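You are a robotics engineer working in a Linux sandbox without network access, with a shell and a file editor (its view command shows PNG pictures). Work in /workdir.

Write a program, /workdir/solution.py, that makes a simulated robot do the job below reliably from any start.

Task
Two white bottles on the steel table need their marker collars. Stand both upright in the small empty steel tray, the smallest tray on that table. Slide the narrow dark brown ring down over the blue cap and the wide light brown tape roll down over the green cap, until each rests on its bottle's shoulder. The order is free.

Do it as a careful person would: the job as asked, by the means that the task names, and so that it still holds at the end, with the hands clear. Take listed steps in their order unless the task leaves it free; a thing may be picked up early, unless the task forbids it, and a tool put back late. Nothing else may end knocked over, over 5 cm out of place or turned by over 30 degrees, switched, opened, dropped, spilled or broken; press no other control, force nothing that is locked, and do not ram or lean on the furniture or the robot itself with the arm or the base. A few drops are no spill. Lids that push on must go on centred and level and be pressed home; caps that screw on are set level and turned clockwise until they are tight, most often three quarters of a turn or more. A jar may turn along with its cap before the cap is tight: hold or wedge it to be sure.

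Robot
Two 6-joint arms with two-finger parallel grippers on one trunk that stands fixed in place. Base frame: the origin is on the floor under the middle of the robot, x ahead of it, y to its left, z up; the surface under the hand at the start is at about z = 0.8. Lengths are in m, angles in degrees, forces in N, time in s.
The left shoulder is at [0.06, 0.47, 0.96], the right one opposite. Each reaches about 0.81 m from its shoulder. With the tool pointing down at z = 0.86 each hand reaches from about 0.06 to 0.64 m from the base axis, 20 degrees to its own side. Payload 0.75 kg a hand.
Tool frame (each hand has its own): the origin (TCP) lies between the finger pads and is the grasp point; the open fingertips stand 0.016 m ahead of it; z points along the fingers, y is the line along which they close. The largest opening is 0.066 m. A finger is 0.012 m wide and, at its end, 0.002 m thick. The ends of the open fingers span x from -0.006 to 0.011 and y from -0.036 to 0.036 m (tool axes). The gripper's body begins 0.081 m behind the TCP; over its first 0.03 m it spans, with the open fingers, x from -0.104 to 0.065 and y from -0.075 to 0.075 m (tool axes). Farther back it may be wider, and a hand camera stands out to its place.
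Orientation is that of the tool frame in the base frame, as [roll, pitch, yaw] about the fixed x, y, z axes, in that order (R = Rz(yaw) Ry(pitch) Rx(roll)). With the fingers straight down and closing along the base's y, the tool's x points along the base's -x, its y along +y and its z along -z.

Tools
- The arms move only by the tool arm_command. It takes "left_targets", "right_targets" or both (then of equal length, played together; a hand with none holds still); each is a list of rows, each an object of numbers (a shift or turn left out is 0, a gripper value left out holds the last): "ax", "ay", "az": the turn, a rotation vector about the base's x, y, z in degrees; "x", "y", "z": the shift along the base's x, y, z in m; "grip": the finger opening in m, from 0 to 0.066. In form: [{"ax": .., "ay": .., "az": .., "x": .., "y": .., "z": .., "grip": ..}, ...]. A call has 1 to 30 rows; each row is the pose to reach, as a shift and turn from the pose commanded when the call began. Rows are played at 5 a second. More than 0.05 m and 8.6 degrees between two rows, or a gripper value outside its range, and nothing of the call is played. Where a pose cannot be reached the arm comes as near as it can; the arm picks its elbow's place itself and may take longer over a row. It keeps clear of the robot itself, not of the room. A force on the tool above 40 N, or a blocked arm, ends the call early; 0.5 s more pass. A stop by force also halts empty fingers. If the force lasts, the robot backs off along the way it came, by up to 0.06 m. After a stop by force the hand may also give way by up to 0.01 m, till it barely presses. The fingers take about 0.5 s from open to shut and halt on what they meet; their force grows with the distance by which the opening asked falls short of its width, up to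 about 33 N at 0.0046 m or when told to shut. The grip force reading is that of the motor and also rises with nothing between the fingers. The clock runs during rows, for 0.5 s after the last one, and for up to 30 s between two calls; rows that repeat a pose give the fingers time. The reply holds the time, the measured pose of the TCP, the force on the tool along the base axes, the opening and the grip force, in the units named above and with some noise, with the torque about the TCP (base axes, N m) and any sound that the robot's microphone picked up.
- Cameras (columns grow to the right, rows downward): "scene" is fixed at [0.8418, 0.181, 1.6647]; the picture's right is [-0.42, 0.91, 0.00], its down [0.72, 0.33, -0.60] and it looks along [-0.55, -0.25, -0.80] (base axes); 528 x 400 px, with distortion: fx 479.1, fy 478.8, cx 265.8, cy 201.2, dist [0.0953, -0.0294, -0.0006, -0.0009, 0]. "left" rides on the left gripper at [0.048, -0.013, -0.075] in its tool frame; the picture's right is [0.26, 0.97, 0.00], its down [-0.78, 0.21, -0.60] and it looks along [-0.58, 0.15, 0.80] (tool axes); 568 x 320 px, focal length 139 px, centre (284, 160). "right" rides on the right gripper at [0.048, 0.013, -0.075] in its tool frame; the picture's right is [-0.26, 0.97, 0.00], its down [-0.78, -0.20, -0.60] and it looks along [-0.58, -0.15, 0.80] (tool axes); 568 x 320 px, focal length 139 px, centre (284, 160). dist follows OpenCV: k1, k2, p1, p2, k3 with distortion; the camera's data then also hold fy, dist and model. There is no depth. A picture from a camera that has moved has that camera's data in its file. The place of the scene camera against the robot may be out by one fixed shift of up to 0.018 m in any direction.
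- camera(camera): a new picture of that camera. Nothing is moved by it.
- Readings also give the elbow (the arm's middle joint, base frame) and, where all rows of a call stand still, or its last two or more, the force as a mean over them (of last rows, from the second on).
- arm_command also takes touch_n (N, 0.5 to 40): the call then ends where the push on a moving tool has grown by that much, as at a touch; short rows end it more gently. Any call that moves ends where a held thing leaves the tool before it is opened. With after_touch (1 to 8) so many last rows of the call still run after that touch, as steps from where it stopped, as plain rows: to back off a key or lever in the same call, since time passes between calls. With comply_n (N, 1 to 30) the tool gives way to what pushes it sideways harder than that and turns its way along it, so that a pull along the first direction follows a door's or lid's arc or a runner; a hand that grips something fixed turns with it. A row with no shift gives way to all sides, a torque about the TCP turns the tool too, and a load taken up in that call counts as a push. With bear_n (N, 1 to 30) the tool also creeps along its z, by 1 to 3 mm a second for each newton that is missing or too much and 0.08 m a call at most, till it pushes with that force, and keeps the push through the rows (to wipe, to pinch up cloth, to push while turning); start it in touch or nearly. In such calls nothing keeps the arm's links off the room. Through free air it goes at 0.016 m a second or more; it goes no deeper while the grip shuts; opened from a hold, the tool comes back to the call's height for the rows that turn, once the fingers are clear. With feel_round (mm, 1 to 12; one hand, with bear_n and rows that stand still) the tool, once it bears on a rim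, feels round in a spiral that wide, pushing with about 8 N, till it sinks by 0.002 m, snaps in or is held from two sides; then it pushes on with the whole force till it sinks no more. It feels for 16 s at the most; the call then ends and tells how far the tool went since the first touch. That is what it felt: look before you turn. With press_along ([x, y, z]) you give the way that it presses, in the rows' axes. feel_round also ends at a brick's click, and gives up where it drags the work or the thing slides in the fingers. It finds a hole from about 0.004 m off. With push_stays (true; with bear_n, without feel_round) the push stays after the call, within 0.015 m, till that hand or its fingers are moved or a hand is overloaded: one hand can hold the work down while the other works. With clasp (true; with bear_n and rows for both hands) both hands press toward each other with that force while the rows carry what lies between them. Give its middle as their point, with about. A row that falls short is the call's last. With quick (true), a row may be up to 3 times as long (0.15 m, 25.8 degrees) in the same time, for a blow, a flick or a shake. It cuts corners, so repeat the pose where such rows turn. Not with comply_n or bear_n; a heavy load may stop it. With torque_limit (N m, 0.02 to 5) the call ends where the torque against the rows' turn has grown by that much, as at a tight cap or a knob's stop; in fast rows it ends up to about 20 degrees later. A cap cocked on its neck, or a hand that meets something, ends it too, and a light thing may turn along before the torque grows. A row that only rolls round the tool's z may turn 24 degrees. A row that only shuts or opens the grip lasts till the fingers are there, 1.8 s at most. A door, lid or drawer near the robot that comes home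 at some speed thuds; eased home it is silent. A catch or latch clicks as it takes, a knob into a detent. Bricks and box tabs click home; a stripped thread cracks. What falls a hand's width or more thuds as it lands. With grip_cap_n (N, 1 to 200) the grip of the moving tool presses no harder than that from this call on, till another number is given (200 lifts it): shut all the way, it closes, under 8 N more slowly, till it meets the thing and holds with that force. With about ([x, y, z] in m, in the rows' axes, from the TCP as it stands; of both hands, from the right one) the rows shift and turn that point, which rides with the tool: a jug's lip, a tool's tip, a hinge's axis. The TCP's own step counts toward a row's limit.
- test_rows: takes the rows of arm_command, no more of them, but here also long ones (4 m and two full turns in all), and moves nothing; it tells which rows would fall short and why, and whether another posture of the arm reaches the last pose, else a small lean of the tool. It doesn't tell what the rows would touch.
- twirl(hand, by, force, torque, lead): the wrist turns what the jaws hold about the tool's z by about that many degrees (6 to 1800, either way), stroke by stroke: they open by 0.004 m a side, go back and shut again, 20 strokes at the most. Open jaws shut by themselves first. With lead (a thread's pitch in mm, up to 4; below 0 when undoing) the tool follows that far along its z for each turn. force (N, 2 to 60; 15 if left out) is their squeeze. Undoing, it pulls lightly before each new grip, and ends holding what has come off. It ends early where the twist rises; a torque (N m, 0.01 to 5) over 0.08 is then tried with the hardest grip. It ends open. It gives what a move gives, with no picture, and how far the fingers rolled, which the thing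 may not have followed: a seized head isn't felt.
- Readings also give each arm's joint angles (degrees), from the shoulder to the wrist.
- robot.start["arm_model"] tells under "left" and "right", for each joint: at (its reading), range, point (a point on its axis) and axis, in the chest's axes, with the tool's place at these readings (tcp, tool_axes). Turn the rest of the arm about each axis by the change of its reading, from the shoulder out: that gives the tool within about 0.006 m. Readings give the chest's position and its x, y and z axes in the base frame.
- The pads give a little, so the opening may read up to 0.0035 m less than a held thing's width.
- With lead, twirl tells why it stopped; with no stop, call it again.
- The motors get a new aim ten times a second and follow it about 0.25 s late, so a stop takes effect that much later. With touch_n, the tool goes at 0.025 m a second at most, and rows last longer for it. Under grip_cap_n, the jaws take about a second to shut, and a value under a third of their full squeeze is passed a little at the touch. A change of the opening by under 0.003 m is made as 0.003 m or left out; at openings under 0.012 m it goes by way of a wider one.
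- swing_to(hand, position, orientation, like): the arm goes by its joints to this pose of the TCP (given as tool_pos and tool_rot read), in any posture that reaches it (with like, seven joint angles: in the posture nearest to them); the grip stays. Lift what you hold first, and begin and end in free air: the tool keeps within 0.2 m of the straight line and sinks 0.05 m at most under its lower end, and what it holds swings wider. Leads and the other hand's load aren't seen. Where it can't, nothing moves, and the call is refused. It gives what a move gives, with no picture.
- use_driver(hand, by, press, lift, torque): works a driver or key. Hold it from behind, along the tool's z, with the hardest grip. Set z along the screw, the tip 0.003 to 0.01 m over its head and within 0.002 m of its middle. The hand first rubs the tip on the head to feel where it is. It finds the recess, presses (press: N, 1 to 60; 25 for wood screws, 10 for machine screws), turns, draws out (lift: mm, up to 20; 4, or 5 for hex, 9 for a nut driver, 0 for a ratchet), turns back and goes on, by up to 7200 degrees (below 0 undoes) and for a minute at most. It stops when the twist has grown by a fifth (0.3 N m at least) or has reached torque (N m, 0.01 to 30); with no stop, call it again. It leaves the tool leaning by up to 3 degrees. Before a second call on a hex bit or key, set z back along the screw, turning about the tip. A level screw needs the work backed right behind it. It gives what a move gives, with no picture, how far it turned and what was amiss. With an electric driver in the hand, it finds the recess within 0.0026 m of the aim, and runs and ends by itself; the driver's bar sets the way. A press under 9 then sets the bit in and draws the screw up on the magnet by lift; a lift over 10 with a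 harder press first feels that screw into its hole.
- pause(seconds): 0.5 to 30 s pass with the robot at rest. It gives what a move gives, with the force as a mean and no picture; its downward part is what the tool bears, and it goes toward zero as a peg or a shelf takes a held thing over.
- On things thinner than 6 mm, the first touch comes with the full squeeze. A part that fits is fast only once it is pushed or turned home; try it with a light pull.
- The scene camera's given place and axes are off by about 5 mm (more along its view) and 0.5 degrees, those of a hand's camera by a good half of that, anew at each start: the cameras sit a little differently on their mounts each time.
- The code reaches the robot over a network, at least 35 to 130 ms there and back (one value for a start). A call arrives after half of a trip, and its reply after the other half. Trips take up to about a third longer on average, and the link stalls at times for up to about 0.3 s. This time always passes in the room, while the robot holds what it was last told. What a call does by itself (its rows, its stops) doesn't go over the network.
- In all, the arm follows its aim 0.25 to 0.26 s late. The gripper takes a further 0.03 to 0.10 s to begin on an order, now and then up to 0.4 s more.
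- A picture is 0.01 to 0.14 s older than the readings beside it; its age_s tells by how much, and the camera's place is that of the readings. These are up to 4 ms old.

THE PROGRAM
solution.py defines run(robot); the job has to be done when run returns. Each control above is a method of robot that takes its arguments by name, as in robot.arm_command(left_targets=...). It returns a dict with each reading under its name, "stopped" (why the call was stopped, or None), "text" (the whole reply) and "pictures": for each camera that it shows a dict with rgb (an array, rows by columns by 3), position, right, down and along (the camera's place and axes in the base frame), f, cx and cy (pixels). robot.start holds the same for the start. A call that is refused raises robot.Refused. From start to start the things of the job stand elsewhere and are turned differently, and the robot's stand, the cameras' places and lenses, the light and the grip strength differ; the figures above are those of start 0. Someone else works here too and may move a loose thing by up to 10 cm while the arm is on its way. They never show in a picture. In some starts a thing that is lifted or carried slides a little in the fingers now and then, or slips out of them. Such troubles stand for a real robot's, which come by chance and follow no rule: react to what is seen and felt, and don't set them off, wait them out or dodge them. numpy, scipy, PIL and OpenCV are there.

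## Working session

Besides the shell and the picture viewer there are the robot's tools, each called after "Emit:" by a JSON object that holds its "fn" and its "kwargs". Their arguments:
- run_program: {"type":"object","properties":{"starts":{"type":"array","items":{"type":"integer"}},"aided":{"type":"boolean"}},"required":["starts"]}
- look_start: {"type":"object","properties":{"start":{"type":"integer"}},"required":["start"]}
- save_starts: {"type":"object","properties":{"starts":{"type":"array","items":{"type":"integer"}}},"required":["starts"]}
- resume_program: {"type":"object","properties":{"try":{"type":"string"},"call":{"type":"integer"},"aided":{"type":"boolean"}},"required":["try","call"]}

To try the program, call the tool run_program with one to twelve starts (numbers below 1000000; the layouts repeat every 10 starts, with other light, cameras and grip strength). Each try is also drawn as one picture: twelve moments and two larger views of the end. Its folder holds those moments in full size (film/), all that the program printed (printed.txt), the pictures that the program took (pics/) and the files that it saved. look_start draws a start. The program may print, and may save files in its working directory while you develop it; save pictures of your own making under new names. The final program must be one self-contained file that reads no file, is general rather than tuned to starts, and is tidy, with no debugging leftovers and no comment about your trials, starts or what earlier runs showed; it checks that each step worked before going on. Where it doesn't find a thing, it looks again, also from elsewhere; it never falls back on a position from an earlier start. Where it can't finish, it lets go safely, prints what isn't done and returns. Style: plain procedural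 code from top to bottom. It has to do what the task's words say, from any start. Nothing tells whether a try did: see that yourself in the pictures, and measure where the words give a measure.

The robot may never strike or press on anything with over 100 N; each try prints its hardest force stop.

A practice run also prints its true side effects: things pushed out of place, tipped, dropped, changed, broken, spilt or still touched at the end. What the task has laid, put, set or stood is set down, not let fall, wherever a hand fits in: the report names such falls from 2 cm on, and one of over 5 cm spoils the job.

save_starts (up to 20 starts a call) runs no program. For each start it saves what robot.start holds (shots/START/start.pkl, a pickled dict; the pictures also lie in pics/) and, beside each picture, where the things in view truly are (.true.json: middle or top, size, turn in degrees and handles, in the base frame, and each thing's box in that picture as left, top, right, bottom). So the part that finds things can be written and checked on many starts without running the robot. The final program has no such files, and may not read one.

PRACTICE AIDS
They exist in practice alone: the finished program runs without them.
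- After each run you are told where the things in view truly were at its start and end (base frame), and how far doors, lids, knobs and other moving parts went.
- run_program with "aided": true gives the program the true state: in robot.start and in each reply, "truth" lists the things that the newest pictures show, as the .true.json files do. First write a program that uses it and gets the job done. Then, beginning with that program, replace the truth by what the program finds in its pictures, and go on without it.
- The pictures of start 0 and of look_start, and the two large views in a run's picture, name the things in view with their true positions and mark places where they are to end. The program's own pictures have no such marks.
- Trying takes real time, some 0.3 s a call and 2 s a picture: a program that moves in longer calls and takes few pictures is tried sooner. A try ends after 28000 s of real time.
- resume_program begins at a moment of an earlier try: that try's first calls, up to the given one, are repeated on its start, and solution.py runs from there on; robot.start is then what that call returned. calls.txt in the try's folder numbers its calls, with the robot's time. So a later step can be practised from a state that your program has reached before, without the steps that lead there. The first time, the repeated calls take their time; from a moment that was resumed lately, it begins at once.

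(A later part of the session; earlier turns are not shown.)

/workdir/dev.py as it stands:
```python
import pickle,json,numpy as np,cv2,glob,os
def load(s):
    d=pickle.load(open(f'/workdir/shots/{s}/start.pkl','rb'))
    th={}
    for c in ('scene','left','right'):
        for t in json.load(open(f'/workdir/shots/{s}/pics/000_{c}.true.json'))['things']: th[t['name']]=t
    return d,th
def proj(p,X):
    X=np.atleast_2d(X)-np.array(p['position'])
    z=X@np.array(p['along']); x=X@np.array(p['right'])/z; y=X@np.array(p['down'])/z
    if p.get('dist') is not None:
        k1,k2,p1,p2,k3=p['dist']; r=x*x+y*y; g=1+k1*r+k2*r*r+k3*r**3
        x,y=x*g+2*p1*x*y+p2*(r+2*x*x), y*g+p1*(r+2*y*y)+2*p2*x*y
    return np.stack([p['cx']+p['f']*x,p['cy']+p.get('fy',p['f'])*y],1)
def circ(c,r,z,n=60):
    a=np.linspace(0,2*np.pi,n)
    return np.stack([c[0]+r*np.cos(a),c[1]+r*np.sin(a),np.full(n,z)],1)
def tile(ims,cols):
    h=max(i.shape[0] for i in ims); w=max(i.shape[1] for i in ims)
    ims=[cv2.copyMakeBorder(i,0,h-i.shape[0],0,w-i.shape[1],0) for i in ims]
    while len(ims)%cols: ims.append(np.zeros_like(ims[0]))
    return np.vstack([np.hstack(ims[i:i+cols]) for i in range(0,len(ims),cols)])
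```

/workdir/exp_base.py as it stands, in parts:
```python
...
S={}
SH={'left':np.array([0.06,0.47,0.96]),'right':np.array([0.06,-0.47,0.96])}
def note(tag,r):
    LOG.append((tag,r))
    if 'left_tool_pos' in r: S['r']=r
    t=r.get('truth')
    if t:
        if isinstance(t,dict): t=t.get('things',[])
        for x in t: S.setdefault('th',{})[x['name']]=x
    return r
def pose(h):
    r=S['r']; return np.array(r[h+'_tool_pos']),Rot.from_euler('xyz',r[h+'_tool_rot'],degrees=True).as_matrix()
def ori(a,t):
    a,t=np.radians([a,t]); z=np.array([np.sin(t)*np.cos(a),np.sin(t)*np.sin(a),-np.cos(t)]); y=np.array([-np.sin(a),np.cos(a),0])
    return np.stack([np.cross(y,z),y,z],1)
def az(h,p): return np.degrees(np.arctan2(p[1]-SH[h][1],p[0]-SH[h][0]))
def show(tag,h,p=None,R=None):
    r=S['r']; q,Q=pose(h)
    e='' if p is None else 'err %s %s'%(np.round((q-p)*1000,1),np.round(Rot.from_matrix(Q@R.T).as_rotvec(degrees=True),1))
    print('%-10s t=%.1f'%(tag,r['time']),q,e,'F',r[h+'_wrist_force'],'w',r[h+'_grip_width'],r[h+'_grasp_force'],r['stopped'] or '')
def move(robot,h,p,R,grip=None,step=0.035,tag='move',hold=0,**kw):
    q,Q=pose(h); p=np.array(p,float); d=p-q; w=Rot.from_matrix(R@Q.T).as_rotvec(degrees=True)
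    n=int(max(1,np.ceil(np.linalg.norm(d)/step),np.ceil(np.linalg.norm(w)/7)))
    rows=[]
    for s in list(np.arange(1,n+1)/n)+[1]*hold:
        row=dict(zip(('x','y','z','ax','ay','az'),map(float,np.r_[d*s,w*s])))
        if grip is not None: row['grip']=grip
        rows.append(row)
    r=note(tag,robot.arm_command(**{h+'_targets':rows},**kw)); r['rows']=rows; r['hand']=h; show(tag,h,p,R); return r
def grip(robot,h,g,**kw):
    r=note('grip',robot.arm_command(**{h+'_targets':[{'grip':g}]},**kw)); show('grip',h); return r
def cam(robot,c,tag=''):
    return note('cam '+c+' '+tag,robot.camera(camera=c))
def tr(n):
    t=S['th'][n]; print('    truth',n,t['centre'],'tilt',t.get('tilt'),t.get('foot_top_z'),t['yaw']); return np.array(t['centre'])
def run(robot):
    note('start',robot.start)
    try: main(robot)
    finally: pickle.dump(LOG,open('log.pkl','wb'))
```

Emit:
{"fn": "run_program", "kwargs": {"starts": [0,1,2,3], "aided": true}}

```text
start 0: the program ran to its end; ended at 101 s after 82 calls; force stops 0; side effects: none; picture: runs/003_start0/film.png
truly, at the start (base frame, m): saline bottle middle [0.438, 0.214, 0.895], turned -86.0 degrees; steel tray top [0.5, -0.003, 0.804], turned -90.0 degrees; nearly spent tape roll middle [0.312, 0.203, 0.824], turned -70.0 degrees; peptone bottle middle [0.565, -0.229, 0.885], turned -85.0 degrees; spare tape roll middle [0.281, -0.219, 0.824], turned 37.0 degrees; steel freezing tray middle [0.5, -0.003, 0.821], turned -90.0 degrees
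truly, at the end (base frame, m): saline bottle middle [0.438, 0.214, 0.895], turned -86.0 degrees; steel tray top [0.5, -0.003, 0.804], turned -90.0 degrees; nearly spent tape roll middle [0.312, 0.203, 0.824], turned -70.0 degrees; peptone bottle middle [0.565, -0.229, 0.885], turned -85.0 degrees; spare tape roll middle [0.281, -0.219, 0.824], turned 37.0 degrees; steel cup middle [0.607, 0.339, 0.851], turned 5.0 degrees
truly, parts that move: second carton right flap turns from 90 (shut) to 0 (open) degrees: -0 at the start, -0 to -0 on the way, -0 at the end; third carton front flap turns from 90 (shut) to 0 (open) degrees: 0 at the start, 0 to 0 on the way, 0 at the end; third carton left flap turns from 90 (shut) to 0 (open) degrees: -0 at the start, -0 to -0 on the way, -0 at the end; third carton lid turns from 90 (shut) to 0 (open) degrees: -0 at the start, -0 to -0 on the way, -0 at the end
438   1.0895] err [ 0.5 -1.8  2.8] [-0.6 -0.2 -0.2] F [13.4, 1.1, 4.4] w 0.0659 0.1 
move       t=92.7 [ 0.4412 -0.438   1.0877] err [-1.   1.9 -0.6] [-0.2  0.1 -0.3] F [12.2, 3.7, 5.9] w 0.0659 0.1 
move       t=93.9 [ 0.4312 -0.4474  1.0926] err [0.4 0.  0.7] [0.2 0.1 0.3] F [12.0, 1.9, 5.7] w 0.0659 0.1 
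move       t=95.1 [ 0.4319 -0.4503  1.0819] err [-1.3 -0.5  2.2] [ 0.3 -0.  -0. ] F [4.9, -0.3, 2.9] w 0.0659 0.2 
move       t=96.9 [ 0.3545 -0.2819  1.1018] err [-2.6 -3.8  3.8] [ 0.4 -1.3 -0.6] F [-8.8, -7.3, -8.0] w 0.0659 0.1 
move       t=97.7 [ 0.3533 -0.277   1.0983] err [-0.4  0.9  0.8] [0.1 0.2 0.3] F [-8.7, -6.5, -9.1] w 0.0659 0.2 
move       t=98.5 [ 0.3567 -0.2903  1.1085] err [ 1.   3.6 -7.1] [-0.6  0.9  0.2] F [-3.3, -1.3, -7.8] w 0.0659 0.0 
move       t=99.5 [ 0.3551 -0.3019  1.1195] err [3.  1.3 0.2] [ 0.1 -0.  -0.3] F [8.8, 6.3, 4.1] w 0.0659 0.2 
move       t=100.9 [ 0.3312 -0.4009  1.1495] err [ 1.2 -0.9 -0.5] [0.2 0.4 0.3] F [0.9, 1.6, -7.3] w 0.0659 0.1

start 1: the program ran to its end; ended at 94 s after 82 calls; force stops 0; side effects: none; picture: runs/003_start1/film.png
truly, at the start (base frame, m): saline bottle middle [0.414, 0.379, 0.895], turned -87.0 degrees; steel tray top [0.536, 0.136, 0.804], turned 100.0 degrees; nearly spent tape roll middle [0.253, 0.389, 0.824], turned 84.0 degrees; peptone bottle middle [0.39, -0.173, 0.885], turned -79.0 degrees; spare tape roll middle [0.269, 0.083, 0.824], turned 100.0 degrees; steel freezing tray middle [0.536, 0.136, 0.821], turned 100.0 degrees
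truly, at the end (base frame, m): saline bottle middle [0.414, 0.379, 0.895], turned -87.0 degrees; steel tray top [0.536, 0.136, 0.804], turned 100.0 degrees; nearly spent tape roll middle [0.253, 0.389, 0.824], turned 84.0 degrees; peptone bottle middle [0.39, -0.173, 0.885], turned -79.0 degrees; spare tape roll middle [0.269, 0.083, 0.824], turned 100.0 degrees; steel cup middle [0.607, 0.484, 0.851], turned 5.0 degrees
truly, parts that move: second carton right flap turns from 90 (shut) to 0 (open) degrees: -0 at the start, -0 to -0 on the way, -0 at the end; third carton front flap turns from 90 (shut) to 0 (open) degrees: 0 at the start, 0 to 0 on the way, 0 at the end; third carton left flap turns from 90 (shut) to 0 (open) degrees: -0 at the start, -0 to -0 on the way, -0 at the end; third carton lid turns from 90 (shut) to 0 (open) degrees: -0 at the start, -0 to -0 on the way, -0 at the end
0.4425 -0.4373  1.0907] err [-1.3 -1.1  4. ] [-0.6 -0.8  0.2] F [13.3, 0.7, 4.2] w 0.066 0.0 
move       t=86.6 [ 0.4397 -0.438   1.0887] err [-2.5  1.9  0.4] [-0.1  0.2  0. ] F [2.2, 2.1, -3.5] w 0.066 0.1 
move       t=87.7 [ 0.4338 -0.4473  1.0931] err [3.  0.1 1.2] [-0.1  0.2  0. ] F [12.9, 3.9, 3.8] w 0.066 0.1 
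move       t=88.9 [ 0.4309 -0.4514  1.0783] err [-2.3 -1.6 -1.4] [0.1 0.1 0.2] F [11.8, 0.9, 6.1] w 0.066 0.0 
move       t=90.6 [ 0.3545 -0.2832  1.1031] err [-2.6 -5.1  5.1] [ 0.3 -1.1 -0.9] F [-8.9, -7.4, -9.0] w 0.066 0.0 
move       t=91.4 [ 0.3531 -0.2763  1.0986] err [-0.6  1.6  1.1] [0.  0.2 0. ] F [-9.1, -7.4, -9.4] w 0.066 0.1 
move       t=92.1 [ 0.3572 -0.2895  1.108 ] err [ 1.5  4.4 -7.6] [-0.5  1.   0.4] F [-2.7, -0.9, -8.3] w 0.066 0.1 
move       t=92.9 [ 0.3548 -0.3015  1.1202] err [2.7 1.7 0.9] [ 0.2 -0.2  0. ] F [7.0, 4.9, 0.9] w 0.066 0.1 
move       t=94.3 [ 0.3302 -0.3997  1.1501] err [0.2 0.3 0.1] [ 0.2  0.4 -0.1] F [1.3, 1.6, -7.7] w 0.066 0.1

start 2: the program ran to its end; ended at 96 s after 82 calls; force stops 0; side effects: none; picture: runs/003_start2/film.png
truly, at the start (base frame, m): saline bottle middle [0.526, 0.084, 0.895], turned -88.0 degrees; steel tray top [0.611, -0.17, 0.804], turned -91.0 degrees; nearly spent tape roll middle [0.302, -0.12, 0.824], turned -158.0 degrees; peptone bottle middle [0.492, -0.535, 0.885], turned 68.0 degrees; spare tape roll middle [0.317, -0.446, 0.824], turned -74.0 degrees; steel freezing tray middle [0.611, -0.17, 0.821], turned -91.0 degrees
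truly, at the end (base frame, m): saline bottle middle [0.526, 0.084, 0.895], turned -88.0 degrees; steel tray top [0.611, -0.17, 0.804], turned -91.0 degrees; nearly spent tape roll middle [0.302, -0.12, 0.824], turned -158.0 degrees; peptone bottle middle [0.492, -0.535, 0.885], turned 68.0 degrees; spare tape roll middle [0.317, -0.446, 0.824], turned -74.0 degrees
truly, parts that move: second carton right flap turns from 90 (shut) to 0 (open) degrees: -0 at the start, -0 to -0 on the way, -0 at the end; third carton front flap turns from 90 (shut) to 0 (open) degrees: 0 at the start, 0 to 0 on the way, 0 at the end; third carton left flap turns from 90 (shut) to 0 (open) degrees: -0 at the start, -0 to -0 on the way, -0 at the end; third carton lid turns from 90 (shut) to 0 (open) degrees: -0 at the start, -0 to -0 on the way, -0 at the end
5 -0.4371  1.092 ] err [-0.3 -0.9  5.3] [-1. -1. -0.] F [13.5, 1.9, 4.6] w 0.066 0.1 
move       t=88.2 [ 0.4418 -0.4387  1.0897] err [-0.4  1.2  1.4] [ 0.1 -0.1  0.1] F [11.1, 3.1, 5.1] w 0.066 0.1 
move       t=89.4 [ 0.4315 -0.4474  1.0916] err [ 0.7  0.  -0.3] [0.1 0.  0.1] F [13.6, 3.6, 4.6] w 0.066 0.2 
move       t=90.6 [ 0.4306 -0.4505  1.0808] err [-2.6 -0.7  1.1] [-0.   0.2 -0.4] F [9.7, 1.4, 6.3] w 0.066 0.0 
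move       t=92.4 [ 0.3553 -0.2827  1.1018] err [-1.8 -4.6  3.8] [ 0.6 -0.8 -0.3] F [-9.3, -6.8, -8.6] w 0.066 0.1 
move       t=93.2 [ 0.3523 -0.2763  1.0981] err [-1.4  1.6  0.6] [-0.3  0.3  0.4] F [-9.6, -7.6, -9.1] w 0.066 0.0 
move       t=93.9 [ 0.3587 -0.29    1.1087] err [ 3.   3.9 -6.9] [-0.5  0.9 -0. ] F [-3.8, -1.6, -7.6] w 0.066 0.1 
move       t=94.7 [ 0.3551 -0.3012  1.1202] err [3.  2.  0.9] [ 0.  -0.  -0.1] F [8.8, 6.2, 1.8] w 0.066 0.1 
move       t=96.1 [ 0.3289 -0.4007  1.1484] err [-1.1 -0.7 -1.6] [ 0.4  0.5 -0.1] F [0.9, 0.6, -7.4] w 0.066 0.1

start 3: the program ran to its end; ended at 97 s after 82 calls; force stops 0; side effects: none; picture: runs/003_start3/film.png
truly, at the start (base frame, m): saline bottle middle [0.314, 0.367, 0.895], turned 6.0 degrees; steel tray top [0.528, 0.05, 0.804], turned 79.0 degrees; nearly spent tape roll middle [0.275, 0.165, 0.824], turned -49.0 degrees; peptone bottle middle [0.465, -0.266, 0.885], turned -12.0 degrees; spare tape roll middle [0.262, -0.059, 0.824], turned 9.0 degrees; steel freezing tray middle [0.528, 0.05, 0.821], turned 79.0 degrees
truly, at the end (base frame, m): saline bottle middle [0.314, 0.367, 0.895], turned 6.0 degrees; steel tray top [0.528, 0.05, 0.804], turned 79.0 degrees; nearly spent tape roll middle [0.275, 0.165, 0.824], turned -49.0 degrees; peptone bottle middle [0.465, -0.266, 0.885], turned -12.0 degrees; spare tape roll middle [0.262, -0.059, 0.824], turned 9.0 degrees; steel cup middle [0.607, 0.461, 0.851], turned 5.0 degrees
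truly, parts that move: second carton right flap turns from 90 (shut) to 0 (open) degrees: -0 at the start, -0 to -0 on the way, -0 at the end; third carton front flap turns from 90 (shut) to 0 (open) degrees: 0 at the start, 0 to 0 on the way, 0 at the end; third carton left flap turns from 90 (shut) to 0 (open) degrees: -0 at the start, -0 to -0 on the way, -0 at the end; third carton lid turns from 90 (shut) to 0 (open) degrees: -0 at the start, -0 to -0 on the way, -0 at the end
rr [ 0.4 -0.8  4.5] [-1.1 -0.7  0.2] F [13.7, 1.7, 5.3] w 0.0659 0.0 
move       t=89.2 [ 0.4414 -0.4386  1.0872] err [-0.8  1.3 -1.1] [-0.1  0.2  0.4] F [13.7, 4.3, 4.1] w 0.0659 0.1 
move       t=90.4 [ 0.4315 -0.4469  1.0932] err [0.7 0.5 1.3] [ 0.2  0.1 -0.2] F [14.0, 3.7, 5.7] w 0.0659 0.2 
move       t=91.5 [ 0.4307 -0.4502  1.0795] err [-2.5 -0.4 -0.2] [ 0.2  0.3 -0.1] F [13.4, 3.6, 7.8] w 0.0659 0.0 
move       t=93.3 [ 0.3539 -0.2828  1.1012] err [-3.2 -4.7  3.2] [ 0.4 -1.5 -0.6] F [-11.0, -7.5, -10.8] w 0.0659 0.0 
move       t=94.1 [ 0.3535 -0.277   1.0982] err [-0.2  0.9  0.7] [0.2 0.3 0.2] F [-10.2, -8.4, -10.9] w 0.0659 0.0 
move       t=94.8 [ 0.357  -0.2893  1.1082] err [ 1.3  4.6 -7.4] [-0.4  1.   0.4] F [-3.7, -1.1, -10.1] w 0.0659 0.0 
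move       t=95.6 [ 0.3546 -0.3018  1.119 ] err [ 2.5  1.4 -0.3] [-0.2  0.3 -0.1] F [4.8, 3.7, -3.0] w 0.0659 0.0 
move       t=97.2 [ 0.3308 -0.4019  1.152 ] err [ 0.8 -1.9  2. ] [ 0.3 -0.   0. ] F [-0.8, 0.8, -9.6] w 0.0659 0.2
```

```bash
cd /workdir; cat > kin.py <<'EOF'
import numpy as np
from scipy.spatial.transform import Rotation as Rot
J6=[0,1,3,4,5,6]
def fk(m,q,chest=np.array([0,0,0.96])):
    R=np.eye(3); t=np.zeros(3); ax=[]; pt=[]
    for k,j in enumerate(J6):
        a=np.array(m['axis'][j]); a=a/np.linalg.norm(a); p=np.array(m['point'][j])
        ax.append(R@a); pt.append(R@p+t)
        Q=Rot.from_rotvec(a*np.radians(q[k]-m['at'][j])).as_matrix()
        t=t+R@(p-Q@p); R=R@Q
    p=R@np.array(m['tcp'])+t
    J=np.array([np.r_[np.cross(a,p-c),a] for a,c in zip(ax,pt)]).T
    return p+chest,R@np.array(m['tool_axes']).T,J
def ik(m,p,R,q):
    q=np.array(q,float)
    for i in range(8):
        a,A,J=fk(m,q)
        q+=np.degrees(np.linalg.solve(J,np.r_[p-a,Rot.from_matrix(R@A.T).as_rotvec()]))
    return q
EOF
cat > an1.py <<'EOF'
from kin import *
import pickle,cv2
np.set_printoptions(precision=2,suppress=True,linewidth=200)
from dev import tile
D=[]
for s in range(4):
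    L=pickle.load(open(f'runs/003_start{s}/log.pkl','rb'))
    st=L[0][1]
    for h in ('left','right'):
        m=st['arm_model'][h]
        p=np.array(st[h+'_tool_pos'])+[0,0,0.003]; R=np.diag([-1.,1,-1]); q0=np.array(st[h+'_joint angles'])[J6]
        for tag,r in L[1:]:
            if r.get('hand')!=h: continue
            w=r['rows'][-1]; p=p+[w.get(k,0) for k in 'xyz']; R=Rot.from_rotvec([w.get(k,0) for k in ('ax','ay','az')],degrees=True).as_matrix()@R
            q=np.array(r[h+'_joint angles'])[J6]; qc=ik(m,p,R,q); a,A,J=fk(m,q)
            tau=J.T@np.r_[r[h+'_wrist_force'],r[h+'_moment']]
            D.append(np.r_[s,h=='left',q-q0,q-qc,tau,J[2]])
            if s==0 and h=='left' and len(D)<22: print(tag[:1],len(r['rows']),'dq',q-q0,'e',q-qc,'tau',tau,(a-r[h+'_tool_pos'])*1000)
            q0=q
D=np.array(D); np.save('v/D.npy',D)
ims=[]
cols=[(255,0,0),(0,160,0),(0,0,255),(200,0,200)]
def sc(x,y,xr,yr,t):
    im=np.full((260,260,3),255,np.uint8); im[130]=200; im[:,130]=200
    for a,b,s,l in zip(x,y,D[:,0],D[:,1]): cv2.circle(im,(int(130+125*np.clip(a/xr,-1,1)),int(130-125*np.clip(b/yr,-1,1))),2,cols[int(s)],-1 if l else 1)
    cv2.putText(im,t+' x%.1f y%.1f'%(xr,yr),(3,12),0,0.4,(0,0,0)); return im
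for j in range(6): ims.append(sc(D[:,2+j],D[:,8+j],6,2.5,'e vs dq %d'%j))
for j in range(6): ims.append(sc(D[:,14+j],D[:,8+j],np.abs(D[:,14+j]).max(),2.5,'e vs tau %d'%j))
cv2.imwrite('v/z.png',tile(ims,6))
EOF
python3 an1.py
```

```text
m 10 dq [-46.5 -30.4  32.8   0.8  -2.3 -61.3] e [-0.21  1.8  -1.14  0.28  0.48 -0.14] tau [ 0.26  0.5  -3.27  0.22 -2.9   0.03] [-0.03  0.02 -0.16]
m 6 dq [  0.3  -9.6  19.7   6.4 -43.2 -11.7] e [-0.92  1.47 -1.08  1.02  1.48 -1.  ] tau [ 0.04 -0.34 -4.62  0.18 -2.58 -0.04] [ 0.18  0.08 -0.2 ]
p 1 dq [ 0.  -0.1  0.1  0.  -0.2 -0.2] e [-0.92  1.37 -0.98  1.02  1.28 -1.2 ] tau [ 0.11 -0.36 -4.53  0.27 -2.51  0.  ] [0.05 0.3  0.18]
m 1 dq [ 0.4  0.   0.  -0.6 -0.5  0.9] e [-1.14  0.56  0.07  1.21  1.14 -1.24] tau [-0.65  1.86  2.34 -0.41  1.07 -0.01] [-0.18  0.16  0.19]
m 1 dq [-0.3  0.5 -1.5  0.3  0.  -0.9] e [-0.79 -0.23  0.11  1.1   0.9  -1.15] tau [ 1.16  1.45  5.13  0.19  2.52 -0.05] [-0.29  0.13 -0.04]
m 1 dq [ 0.4  1.4 -0.3 -0.6  0.   1. ] e [-0.82 -0.37  0.27  0.84  1.07 -1.02] tau [-0.28  1.74  5.41 -0.33  3.19  0.02] [-0.16  0.08 -0.38]
m 4 dq [-6.8  5.5 -3.7 -0.8 10.5 -3.4] e [-0.54 -0.06 -0.19  0.62  1.14 -0.6 ] tau [ 0.61  1.5   5.08  0.01  2.38 -0.01] [-0.2   0.28 -0.37]
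m 3 dq [-0.3  0.   0.1  0.2 -0.1 -0.4] e [-0.55  0.26 -0.85  0.85  1.32 -0.72] tau [ 0.44 -1.72 -3.42  0.31 -1.07 -0.02] [ 0.09 -0.34  0.08]
m 3 dq [-2.5  1.3  3.6  1.  -5.  -3.2] e [-0.81 -0.25 -0.98  0.93  1.59 -1.06] tau [ 0.52 -1.99 -2.21  0.43 -0.15 -0.01] [0.27 0.3  0.28]
m 3 dq [ 0.5 -0.2  3.  -0.2 -1.3  0.6] e [-0.99  1.16 -0.63  1.08  1.04 -1.15] tau [-0.92 -0.13 -4.34 -0.13 -2.49 -0.01] [0.31 0.02 0.44]
m 4 dq [  2.1   4.   -5.5 -12.  -13.4  26.8] e [-0.89 -0.49  0.21  1.76  1.07 -1.95] tau [-0.72  1.54  5.34  0.02  3.3   0.07] [-0.06  0.17  0.32]
m 1 dq [-0.8  0.7 -0.2  0.4 -0.6 -0.3] e [-0.28 -0.59  0.59  0.69  0.75 -0.57] tau [0.44 1.22 5.32 0.3  3.39 0.03] [-0.18  0.32 -0.51]
m 1 dq [ 0.   1.6  0.1  0.4 -2.2 -0.4] e [-0.39 -0.72 -0.41  0.73  1.09 -0.82] tau [ 0.45 -2.9  -3.09 -0.02 -0.67 -0.05] [-0.   -0.19  0.54]
m 1 dq [ 0.   0.5  2.2 -0.2 -2.3  0.3] e [-0.46 -0.68 -0.15  0.66  0.53 -0.85] tau [-0.36 -2.61 -2.79 -0.12 -0.56  0.03] [ 0.05  0.   -0.05]
m 7 dq [ 13.6  23.9 -43.3   4.7  37.8  -8. ] e [-0.6  -0.34  0.81  0.38 -0.13 -0.4 ] tau [-0.97  2.59  6.61 -0.46  4.45  0.03] [-0.28 -0.04 -0.12]
p 1 dq [0. 0. 0. 0. 0. 0.] e [-0.6  -0.34  0.81  0.38 -0.13 -0.4 ] tau [-0.15  2.71  6.71 -0.09  4.5   0.04] [-0.28 -0.04 -0.12]
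m 3 dq [ 0.5  0.4 -2.2  0.   1.9  0.2] e [-0.62  0.02  0.27  0.5   0.64 -0.57] tau [-0.81  2.71  6.57 -0.29  4.46 -0.01] [-0.02  0.13 -0.8 ]
m 3 dq [-0.4  1.1 -0.2  0.1 -1.2 -0.4] e [-0.23  0.11 -0.11  0.53  1.13 -0.4 ] tau [0.68 2.88 6.67 0.21 4.91 0.  ] [ 0.01 -0.08  0.33]
m 3 dq [-0.2  1.4 -3.   0.1  0.7  0. ] e [-0.21 -0.02  0.26  0.65  0.4  -0.45] tau [-0.36  3.42  7.01 -0.03  4.73 -0.02] [-0.23 -0.2   0.32]
m 4 dq [  6.8 -10.6  21.8   6.4 -23.1 -12.3] e [-0.58  2.07 -0.58  0.51  1.16 -0.25] tau [-0.31 -0.92 -5.85  0.12 -3.93  0.04] [0.53 0.38 0.11]
m 1 dq [ 0.5 -2.1  1.5  0.1 -1.6 -0.3] e [-0.33  1.95 -0.29  0.49  0.73 -0.03] tau [-0.8  -1.33 -6.33  0.07 -4.04  0.05] [-0.5  -0.32 -0.13]
```

View /workdir/v/z.png

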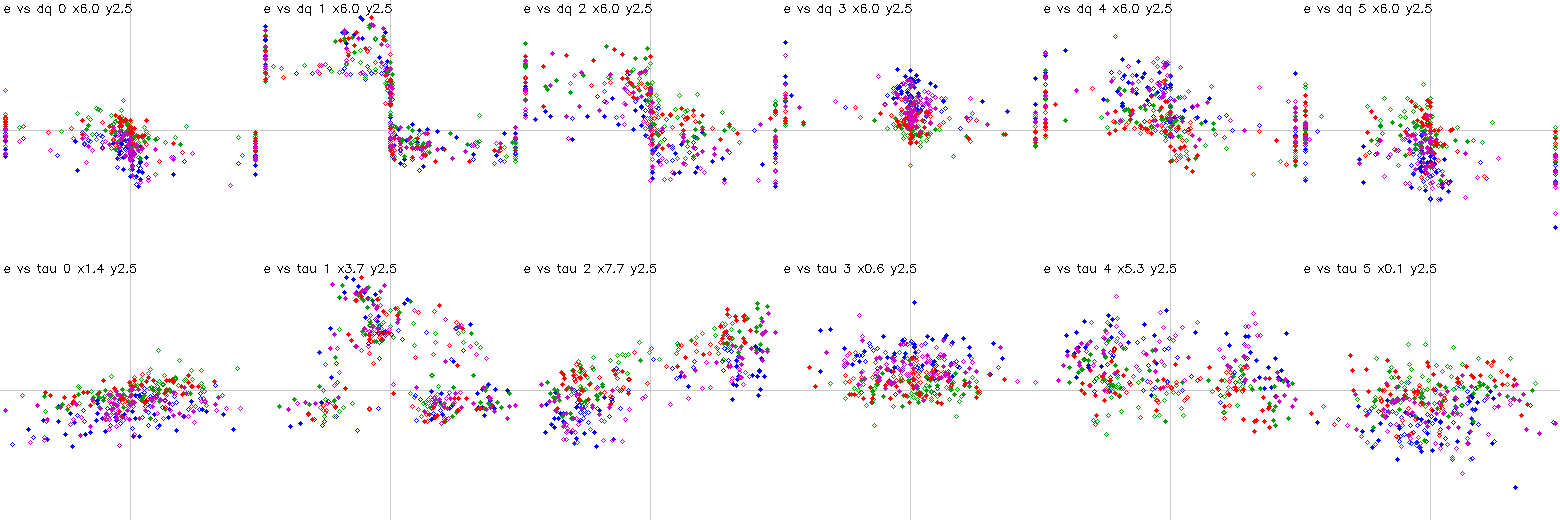

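```bash
cd /workdir; sed -i "s|tau=J.T@np.r_\[r\[h+'_wrist_force'\],r\[h+'_moment'\]\]|F=np.array(r[h+'_wrist_force']); tau=J.T@np.r_[F,np.cross(-0.2*A[:,2],F)+r[h+'_moment']]|; s|len(D)<22|len(D)<0|" an1.py; cat >> an1.py <<'EOF'
for j in range(6): ims.append(sc((np.arange(len(D))%41)-20,D[:,8+j],21,2.5,'e vs t %d'%j))
for j in range(6): ims.append(sc(np.diff(D[:,14+j],prepend=0),np.diff(D[:,8+j],prepend=0),2*np.abs(D[:,14+j]).max(),2.5,'de vs dtau %d'%j))
cv2.imwrite('v/z.png',tile(ims,6))
EOF
python3 an1.py
```

```text
(no output)
```

View /workdir/v/z.png

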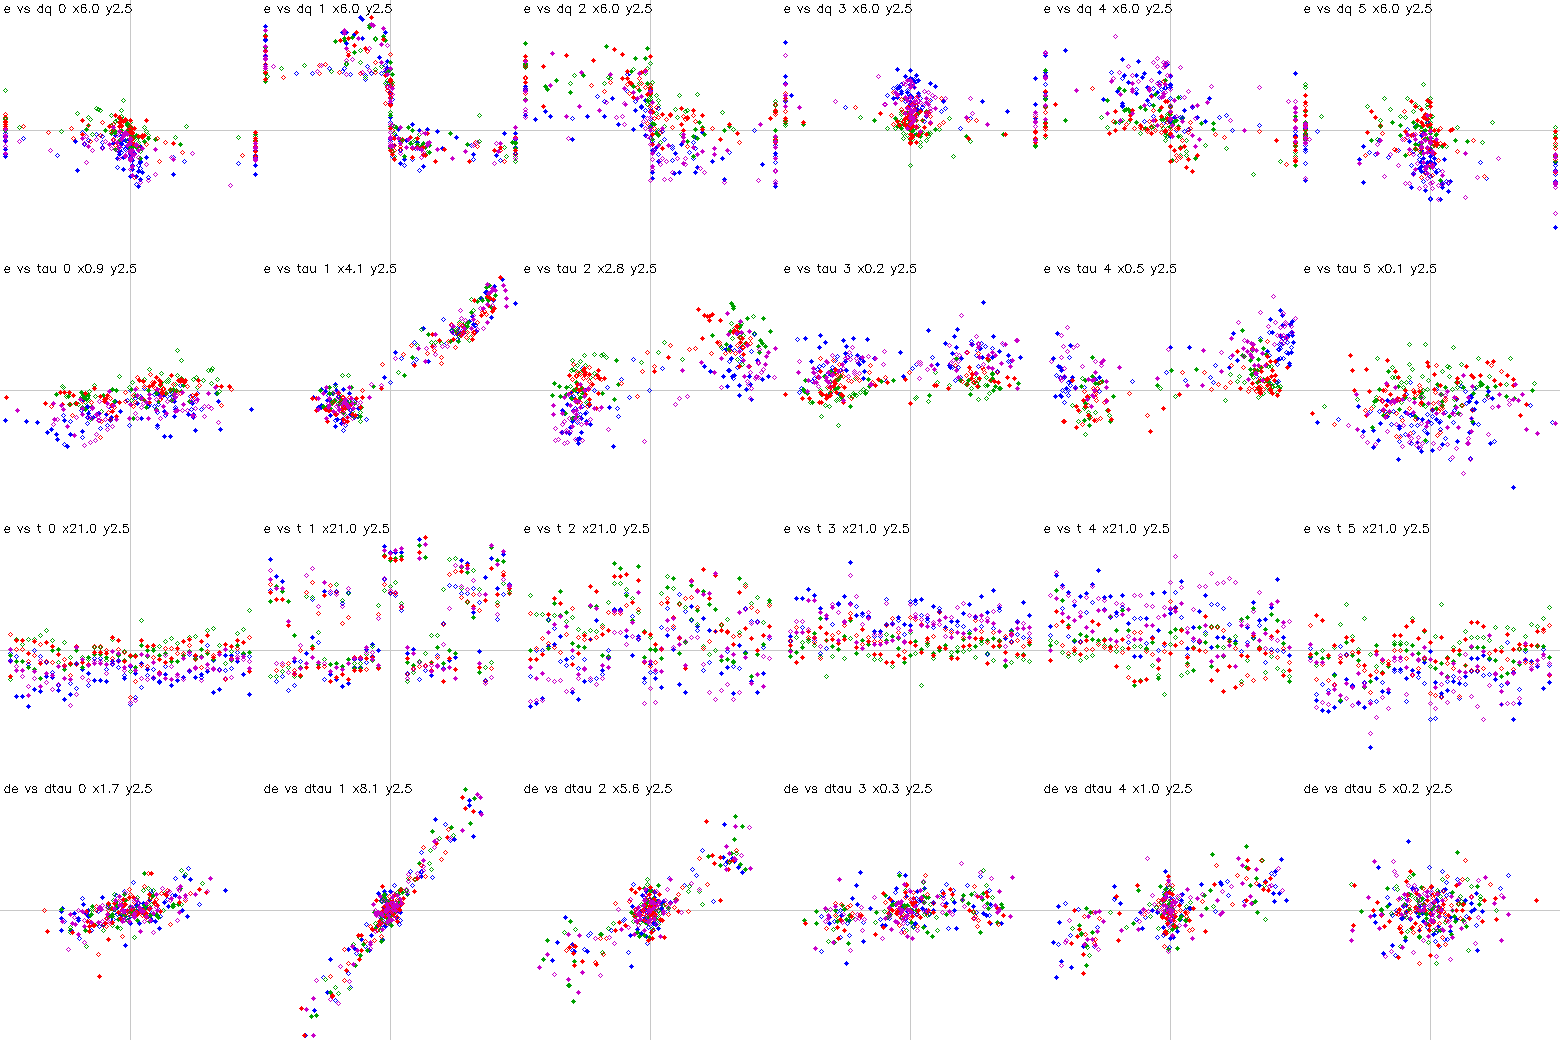

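```bash
cd /workdir; python3 -c "
import numpy as np
np.set_printoptions(precision=2,suppress=True,linewidth=200)
D=np.load('v/D.npy')
grp=(D[:,0]*2+D[:,1]).astype(int); G=np.eye(8)[grp]
for j in range(6):
    dq=D[:,2+j]; e=D[:,8+j]; lev=np.abs(D[:,20+j]); tau=D[:,14+j]
    k=(np.abs(dq)>0.35)&((np.sign(tau)==-np.sign(dq))|(j==5))
    s=-np.sign(dq)
    A=np.c_[s,s*lev,lev,G][k]; x=np.linalg.lstsq(A,e[k],rcond=1e-3)[0]
    print(j,k.sum(),x,'lev',lev.min().round(2),lev.max().round(2),'res',(A@x-e[k]).std().round(2))
    A=np.c_[G*s[:,None],s*(lev-lev.mean()),lev,G][k]; x=np.linalg.lstsq(A,e[k],rcond=1e-3)[0]; print('   per run',x[:8])
    A=np.c_[s,s*lev,lev,s*0+1][k]; x=np.linalg.lstsq(A,tau[k],rcond=1e-3)[0]; print('   tau',x,(A@x-tau[k]).std().round(2))
"; python3 -c "
import pickle
from kin import *
np.set_printoptions(precision=2,suppress=True,linewidth=200)
L=pickle.load(open('/workdir/runs/002_start0/log.pkl','rb')); st=L[0][1]
for h,a,b in (('left',5,33),('right',39,60)):
  for tag,r in L[a:b]:
    if 'left_tool_pos' in r:
        q=np.array(r[h+'_joint angles'])[J6]; p,A,J=fk(st['arm_model'][h],q); F=np.array(r[h+'_wrist_force'])
        print(tag,p[2].round(3),q[[1,2,4]],(J.T@np.r_[F,np.cross(-0.2*A[:,2],F)+r[h+'_moment']])[[1,2,4]])
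"
```

```text
0 198 [ 0.18  0.   -0.   -0.41 -0.56  0.05 -0.15 -0.19 -0.05 -0.53 -0.31] lev 0.0 0.0 res 0.17
   per run [0.2  0.19 0.23 0.06 0.2  0.18 0.21 0.12]
   tau [ 0.32  0.    0.   -0.02] 0.17
1 224 [ 0.51  1.07  2.17 -0.45 -0.2  -0.29 -0.27 -0.34 -0.35 -0.29 -0.24] lev 0.27 0.51 res 0.18
   per run [0.91 1.03 0.87 0.96 0.88 1.   0.94 1.  ]
   tau [0.24 4.7  0.69 0.37] 0.29
2 244 [ 0.53 -0.07 -0.1   0.24 -0.13  0.76  0.53  0.57  0.67 -0.22  0.29] lev 0.28 0.41 res 0.27
   per run [0.51 0.48 0.38 0.62 0.41 0.48 0.57 0.56]
   tau [ 0.29  3.98 -1.02  0.62] 0.32
3 170 [ 0.15 -0.1   2.36  0.44  0.73 -0.03  0.06  0.32  0.08  0.59  0.41] lev 0.0 0.05 res 0.21
   per run [0.22 0.15 0.16 0.11 0.08 0.15 0.13 0.18]
   tau [ 0.09 -0.24 -0.42  0.  ] 0.03
4 238 [ 0.27 -0.22  2.58  0.22  0.47 -0.34 -0.01 -0.22 -0.28  0.69  0.15] lev 0.0 0.11 res 0.27
   per run [0.27 0.31 0.24 0.26 0.17 0.27 0.28 0.21]
   tau [ 0.35  0.01 -0.16  0.02] 0.08
5 219 [ 0.24  0.   -0.   -0.59 -0.81  0.11 -0.28 -0.34  0.03 -0.79 -0.47] lev 0.0 0.0 res 0.29
   per run [0.27 0.27 0.23 0.19 0.14 0.22 0.3  0.25]
   tau [ 0.  0. -0. -0.] 0.03
move 1.032 [ 5.3 91.2 63.2] [ 0.22  2.12 -0.41]
move 0.998 [ 6.2 96.8 55.5] [-1.79 -1.76  0.43]
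move 0.985 [ 7.5 97.3 55.2] [-2.15 -1.71  0.04]
grip 0.985 [ 7.6 97.3 55.2] [-2.57 -0.39 -0.5 ]
move 1.036 [ 7.7 86.6 68.8] [ 3.96  4.08 -0.44]
move 1.069 [30.2 47.1 81.7] [-0.32  2.9  -0.38]
move 1.002 [30.4 59.2 71.1] [ 3.67 -0.13  0.46]
move 0.992 [30.5 60.9 69.6] [6.16 1.09 0.31]
move 0.99 [30.3 61.6 68.9] [7.14 0.04 0.44]
move 0.991 [29.3 63.4 67.2] [7.56 0.31 0.47]
move 0.989 [29.2 64.  66.3] [ 6.34 -0.38  0.57]
move 0.99 [29.1 64.  66.5] [ 3.89  2.17 -0.56]
grip 0.991 [29.  63.9 66.5] [4.15 0.88 0.25]
move 1.082 [30.  45.3 82.3] [-2.45  1.3  -0.38]
move 1.124 [-13.1  92.  101.3] [ 2.28 -1.57 -0.4 ]
move 1.123 [-13.2  92.2 101.4] [ 2.61 -1.67 -0.42]
move 0.972 [27.3 70.3 62.3] [ 1.96 -1.47  0.42]
move 0.972 [27.3 70.4 62. ] [-0.07  0.42  0.21]
grip 0.972 [27.3 70.4 61.9] [ 0.72 -1.    0.57]
move 1.037 [28.  56.7 75.5] [ 0.29  3.38 -0.46]
move 1.04 [29.  54.3 77. ] [ 0.25  3.13 -0.36]
move 0.986 [29.  64.7 66.7] [ 2.   -0.28  0.48]
move 0.977 [29.1 66.2 65.2] [3.54 0.88 0.45]
move 0.976 [29.1 66.5 64.5] [ 3.34 -0.08  0.45]
move 0.977 [28.4 67.7 63.1] [ 1.58 -1.89  0.62]
move 0.977 [28.1 68.4 62.2] [-2.27 -3.39  0.62]
move 0.977 [28.1 68.4 62.2] [-4.22 -1.91 -0.52]
grip 0.97 [28.5 68.8 62.3] [-1.95 -0.97  0.32]
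move 1.037 [28.7 55.5 76.1] [-2.02  1.55 -0.33]
```

```bash
cd /workdir; python3 - <<'EOF'
s=open('exp_base.py').read()
a=s.index('def move('); b=s.index('def grip(')
new='''
L1,L2,L3=0.306,0.300,0.2
PLAY={'left':np.zeros(4),'right':np.zeros(4)}; LOAD={'left':0.,'right':0.}
UP=np.array([0,0,1.])
def posture(h,p,R):
    w=p-L3*R[:,2]; d=w-SH[h]; r=np.hypot(d[0],d[1]); u=np.array([d[0],d[1],0])/r; n=np.cross(UP,u)
    b=np.arccos(np.clip((d@d-L1**2-L2**2)/(2*L1*L2),-1,1)); a=np.arctan2(d[2],r)+np.arctan2(L2*np.sin(b),L1+L2*np.cos(b))
    e=SH[h]+L1*(np.cos(a)*u+np.sin(a)*UP); f=(w-e)/np.linalg.norm(w-e); k=np.cross(f,R[:,2])
    q=np.degrees([np.arctan2(d[1],d[0]),-a,b,np.arccos(f@R[:,2])])
    ax=np.array([UP,n,n,k/np.linalg.norm(k)]); lin=np.cross(ax,p-np.array([SH[h],SH[h],e,w]))
    return q,ax,lin
def lead(ax,lin,play,load):
    lev=-lin[:,2]
    sag=np.array([0,0.39,0.27,0.8])*load*lev
    half=np.array([0.15,0.3+1.45*lev[1],0.47,0.22])+0.3*np.abs(sag)
    d=play*half-sag-np.array([0,2.1*lev[1],0,0])
    return np.r_[np.radians(d)@lin,d@ax]
def move(robot,h,p,R,grip=None,step=0.03,tag='move',hold=0,load=None,**kw):
    q,Q=pose(h); p=np.array(p,float); d=p-q; w=Rot.from_matrix(R@Q.T).as_rotvec(degrees=True)
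    n=int(max(2,np.ceil(np.linalg.norm(d)/step),np.ceil(np.linalg.norm(w)/6)))
    j0,ax,lin=posture(h,q,Q); l0=lead(ax,lin,PLAY[h],LOAD[h])
    if load is not None: LOAD[h]=load
    rows=[]; prev=np.zeros(6)
    for s in list(np.arange(1,n+1)/n)+[1]*hold:
        j,ax,lin=posture(h,q+d*s,Rot.from_rotvec(w*s,degrees=True).as_matrix()@Q)
        k=np.abs(j-j0)>0.1; PLAY[h][k]=np.sign(j-j0)[k]; k|=np.sign(j-j0)==PLAY[h]; j0[k]=j[k]
        v=np.r_[d*s,w*s]+lead(ax,lin,PLAY[h],LOAD[h])-l0
        m=int(max(np.linalg.norm((v-prev)[:3])/0.045,np.linalg.norm((v-prev)[3:])/8))+1
        for i in range(1,m+1):
            row=dict(zip(('x','y','z','ax','ay','az'),map(float,prev+(v-prev)*i/m)))
            if grip is not None: row['grip']=grip
            rows.append(row)
        prev=v
    r=note(tag,robot.arm_command(**{h+'_targets':rows},**kw)); r['rows']=rows; r['hand']=h; r['goal']=(p,R); show(tag,h,p,R); return r
'''
s=s[:a]+new+s[b:]
s=s.replace("    try: main(robot)\n    finally:","    import sys; o=sys.stdout; sys.stdout=open('out.txt','w')\n    try: main(robot)\n    finally: sys.stdout.close(); sys.stdout=o;")
open('exp_base.py','w').write(s)
EOF
cat exp_base.py > solution.py; cat >> solution.py <<'EOF'
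def main(robot):
    for h,n,top,sg in (('left','saline bottle',0.99,1),('right','peptone bottle',0.97,-1)):
        move(robot,h,[0.28,sg*0.33,1.12],ori(-sg*30,0))
    for h,n,top,sg in (('left','saline bottle',0.99,1),('right','peptone bottle',0.97,-1)):
        c=tr(n); R=ori(az(h,c),22)
        move(robot,h,[c[0],c[1],top+0.10],R)
        cam(robot,h); c=tr(n)
        move(robot,h,[c[0],c[1],top+0.04],R)
        cam(robot,h); c=tr(n)
        move(robot,h,[c[0],c[1],top-0.004],R,step=0.015)
        move(robot,h,[c[0],c[1],top-0.004],R,step=0.015)
        cam(robot,h); tr(n)
        grip(robot,h,0)
        move(robot,h,[c[0],c[1],top+0.06],R,step=0.015,load=5)
        cam(robot,h); tr(n)
        t=np.array(S['th']['steel tray']['top'])+[-0.035,sg*0.075,0]
        R=ori(az(h,t),22)
        move(robot,h,[t[0],t[1],top+0.06],R,step=0.02)
        cam(robot,h); tr(n)
        for z in (0.008,0.002,-0.004):
            move(robot,h,[t[0],t[1],top+z],R,step=0.015)
        grip(robot,h,0.066)
        move(robot,h,[t[0],t[1],top+0.07],R,step=0.02,load=0)
        cam(robot,h); tr(n)
        move(robot,h,[0.28,sg*0.33,1.12],ori(-sg*30,0))
        cam(robot,'scene')
    for h,n,b,top,sg,rm,wl,ld,rest in (('left','nearly spent tape roll','saline bottle',0.994,1,0.037,0.006,0.3,0.004),('right','spare tape roll','peptone bottle',0.974,-1,0.047,0.027,2,0.013)):
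        c=tr(n); bb=tr(b); T=TILT
        R=ori(az(h,c),T); sd=-sg
        g=c-sd*rm*R[:,1]; g[2]=0.848
        move(robot,h,g+[0,0,0.2],R,grip=wl+0.034)
        cam(robot,h); c=tr(n); g=c-sd*rm*R[:,1]; g[2]=0.848
        move(robot,h,g+[0,0,0.10],R)
        cam(robot,h); c=tr(n); g=c-sd*rm*R[:,1]; g[2]=0.848
        move(robot,h,g+[0,0,0.04],R)
        cam(robot,h); tr(n)
        move(robot,h,g+[0,0,-0.004],R,step=0.015)
        move(robot,h,g+[0,0,-0.004],R,step=0.015)
        cam(robot,h); tr(n)
        grip(robot,h,0)
        cam(robot,h); tr(n)
        move(robot,h,g+[0,0,0.03],R,step=0.015,load=ld)
        cam(robot,h); tr(n)
        move(robot,h,[g[0],g[1],top+0.07],R)
        R=ori(az(h,bb),T); g=bb-sd*rm*R[:,1]; g[2]=top
        u=np.cross(R[:,1],UP)
        move(robot,h,g+[0,0,0.065]-0.07*u,R)
        cam(robot,h); tr(n)
        move(robot,h,g+[0,0,0.065]+sd*0.07*R[:,1],R)
        cam(robot,h); tr(n)
        move(robot,h,g+[0,0,0.06],R)
        cam(robot,h); cam(robot,'scene'); e=tr(n)-tr(b); g[:2]=pose(h)[0][:2]-e[:2]
        for z in (0.055,0.03,rest+0.004,rest-0.002,rest-0.008):
            move(robot,h,g+[0,0,z],R,step=0.01)
            cam(robot,h); tr(n)
        grip(robot,h,wl+0.009)
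        cam(robot,h); tr(n); tr(b)
        move(robot,h,g+[0,0,0.06],R,step=0.01,load=0)
        cam(robot,h); tr(n); tr(b)
        move(robot,h,[0.28,sg*0.33,1.12],ori(-sg*30,0),grip=0.066)
        cam(robot,'scene'); tr(n); tr(b)
TILT=20
EOF
```

```text
(no output)
```

Emit:
{"fn": "run_program", "kwargs": {"starts": [0], "aided": true}}

```text
start 0: the program ran to its end; ended at 103 s after 116 calls; force stops 0; side effects: none; picture: runs/004_start0/film.png
truly, at the start (base frame, m): saline bottle middle [0.438, 0.214, 0.895], turned -86.0 degrees; steel tray top [0.5, -0.003, 0.804], turned -90.0 degrees; nearly spent tape roll middle [0.312, 0.203, 0.824], turned -70.0 degrees; peptone bottle middle [0.565, -0.229, 0.885], turned -85.0 degrees; spare tape roll middle [0.281, -0.219, 0.824], turned 37.0 degrees; steel freezing tray middle [0.5, -0.003, 0.821], turned -90.0 degrees
truly, at the end (base frame, m): saline bottle middle [0.465, 0.072, 0.899], turned -96.0 degrees; steel tray top [0.5, -0.003, 0.804], turned -90.0 degrees; nearly spent tape roll middle [0.466, 0.073, 0.967], turned -74.0 degrees; peptone bottle middle [0.466, -0.079, 0.889], turned -66.0 degrees; spare tape roll middle [0.465, -0.079, 0.954], turned 33.0 degrees; steel cup middle [0.607, 0.339, 0.851], turned 5.0 degrees
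truly, parts that move: third carton left flap turns from 90 (shut) to 0 (open) degrees: -0 at the start, -0 to -0 on the way, -0 at the end
```

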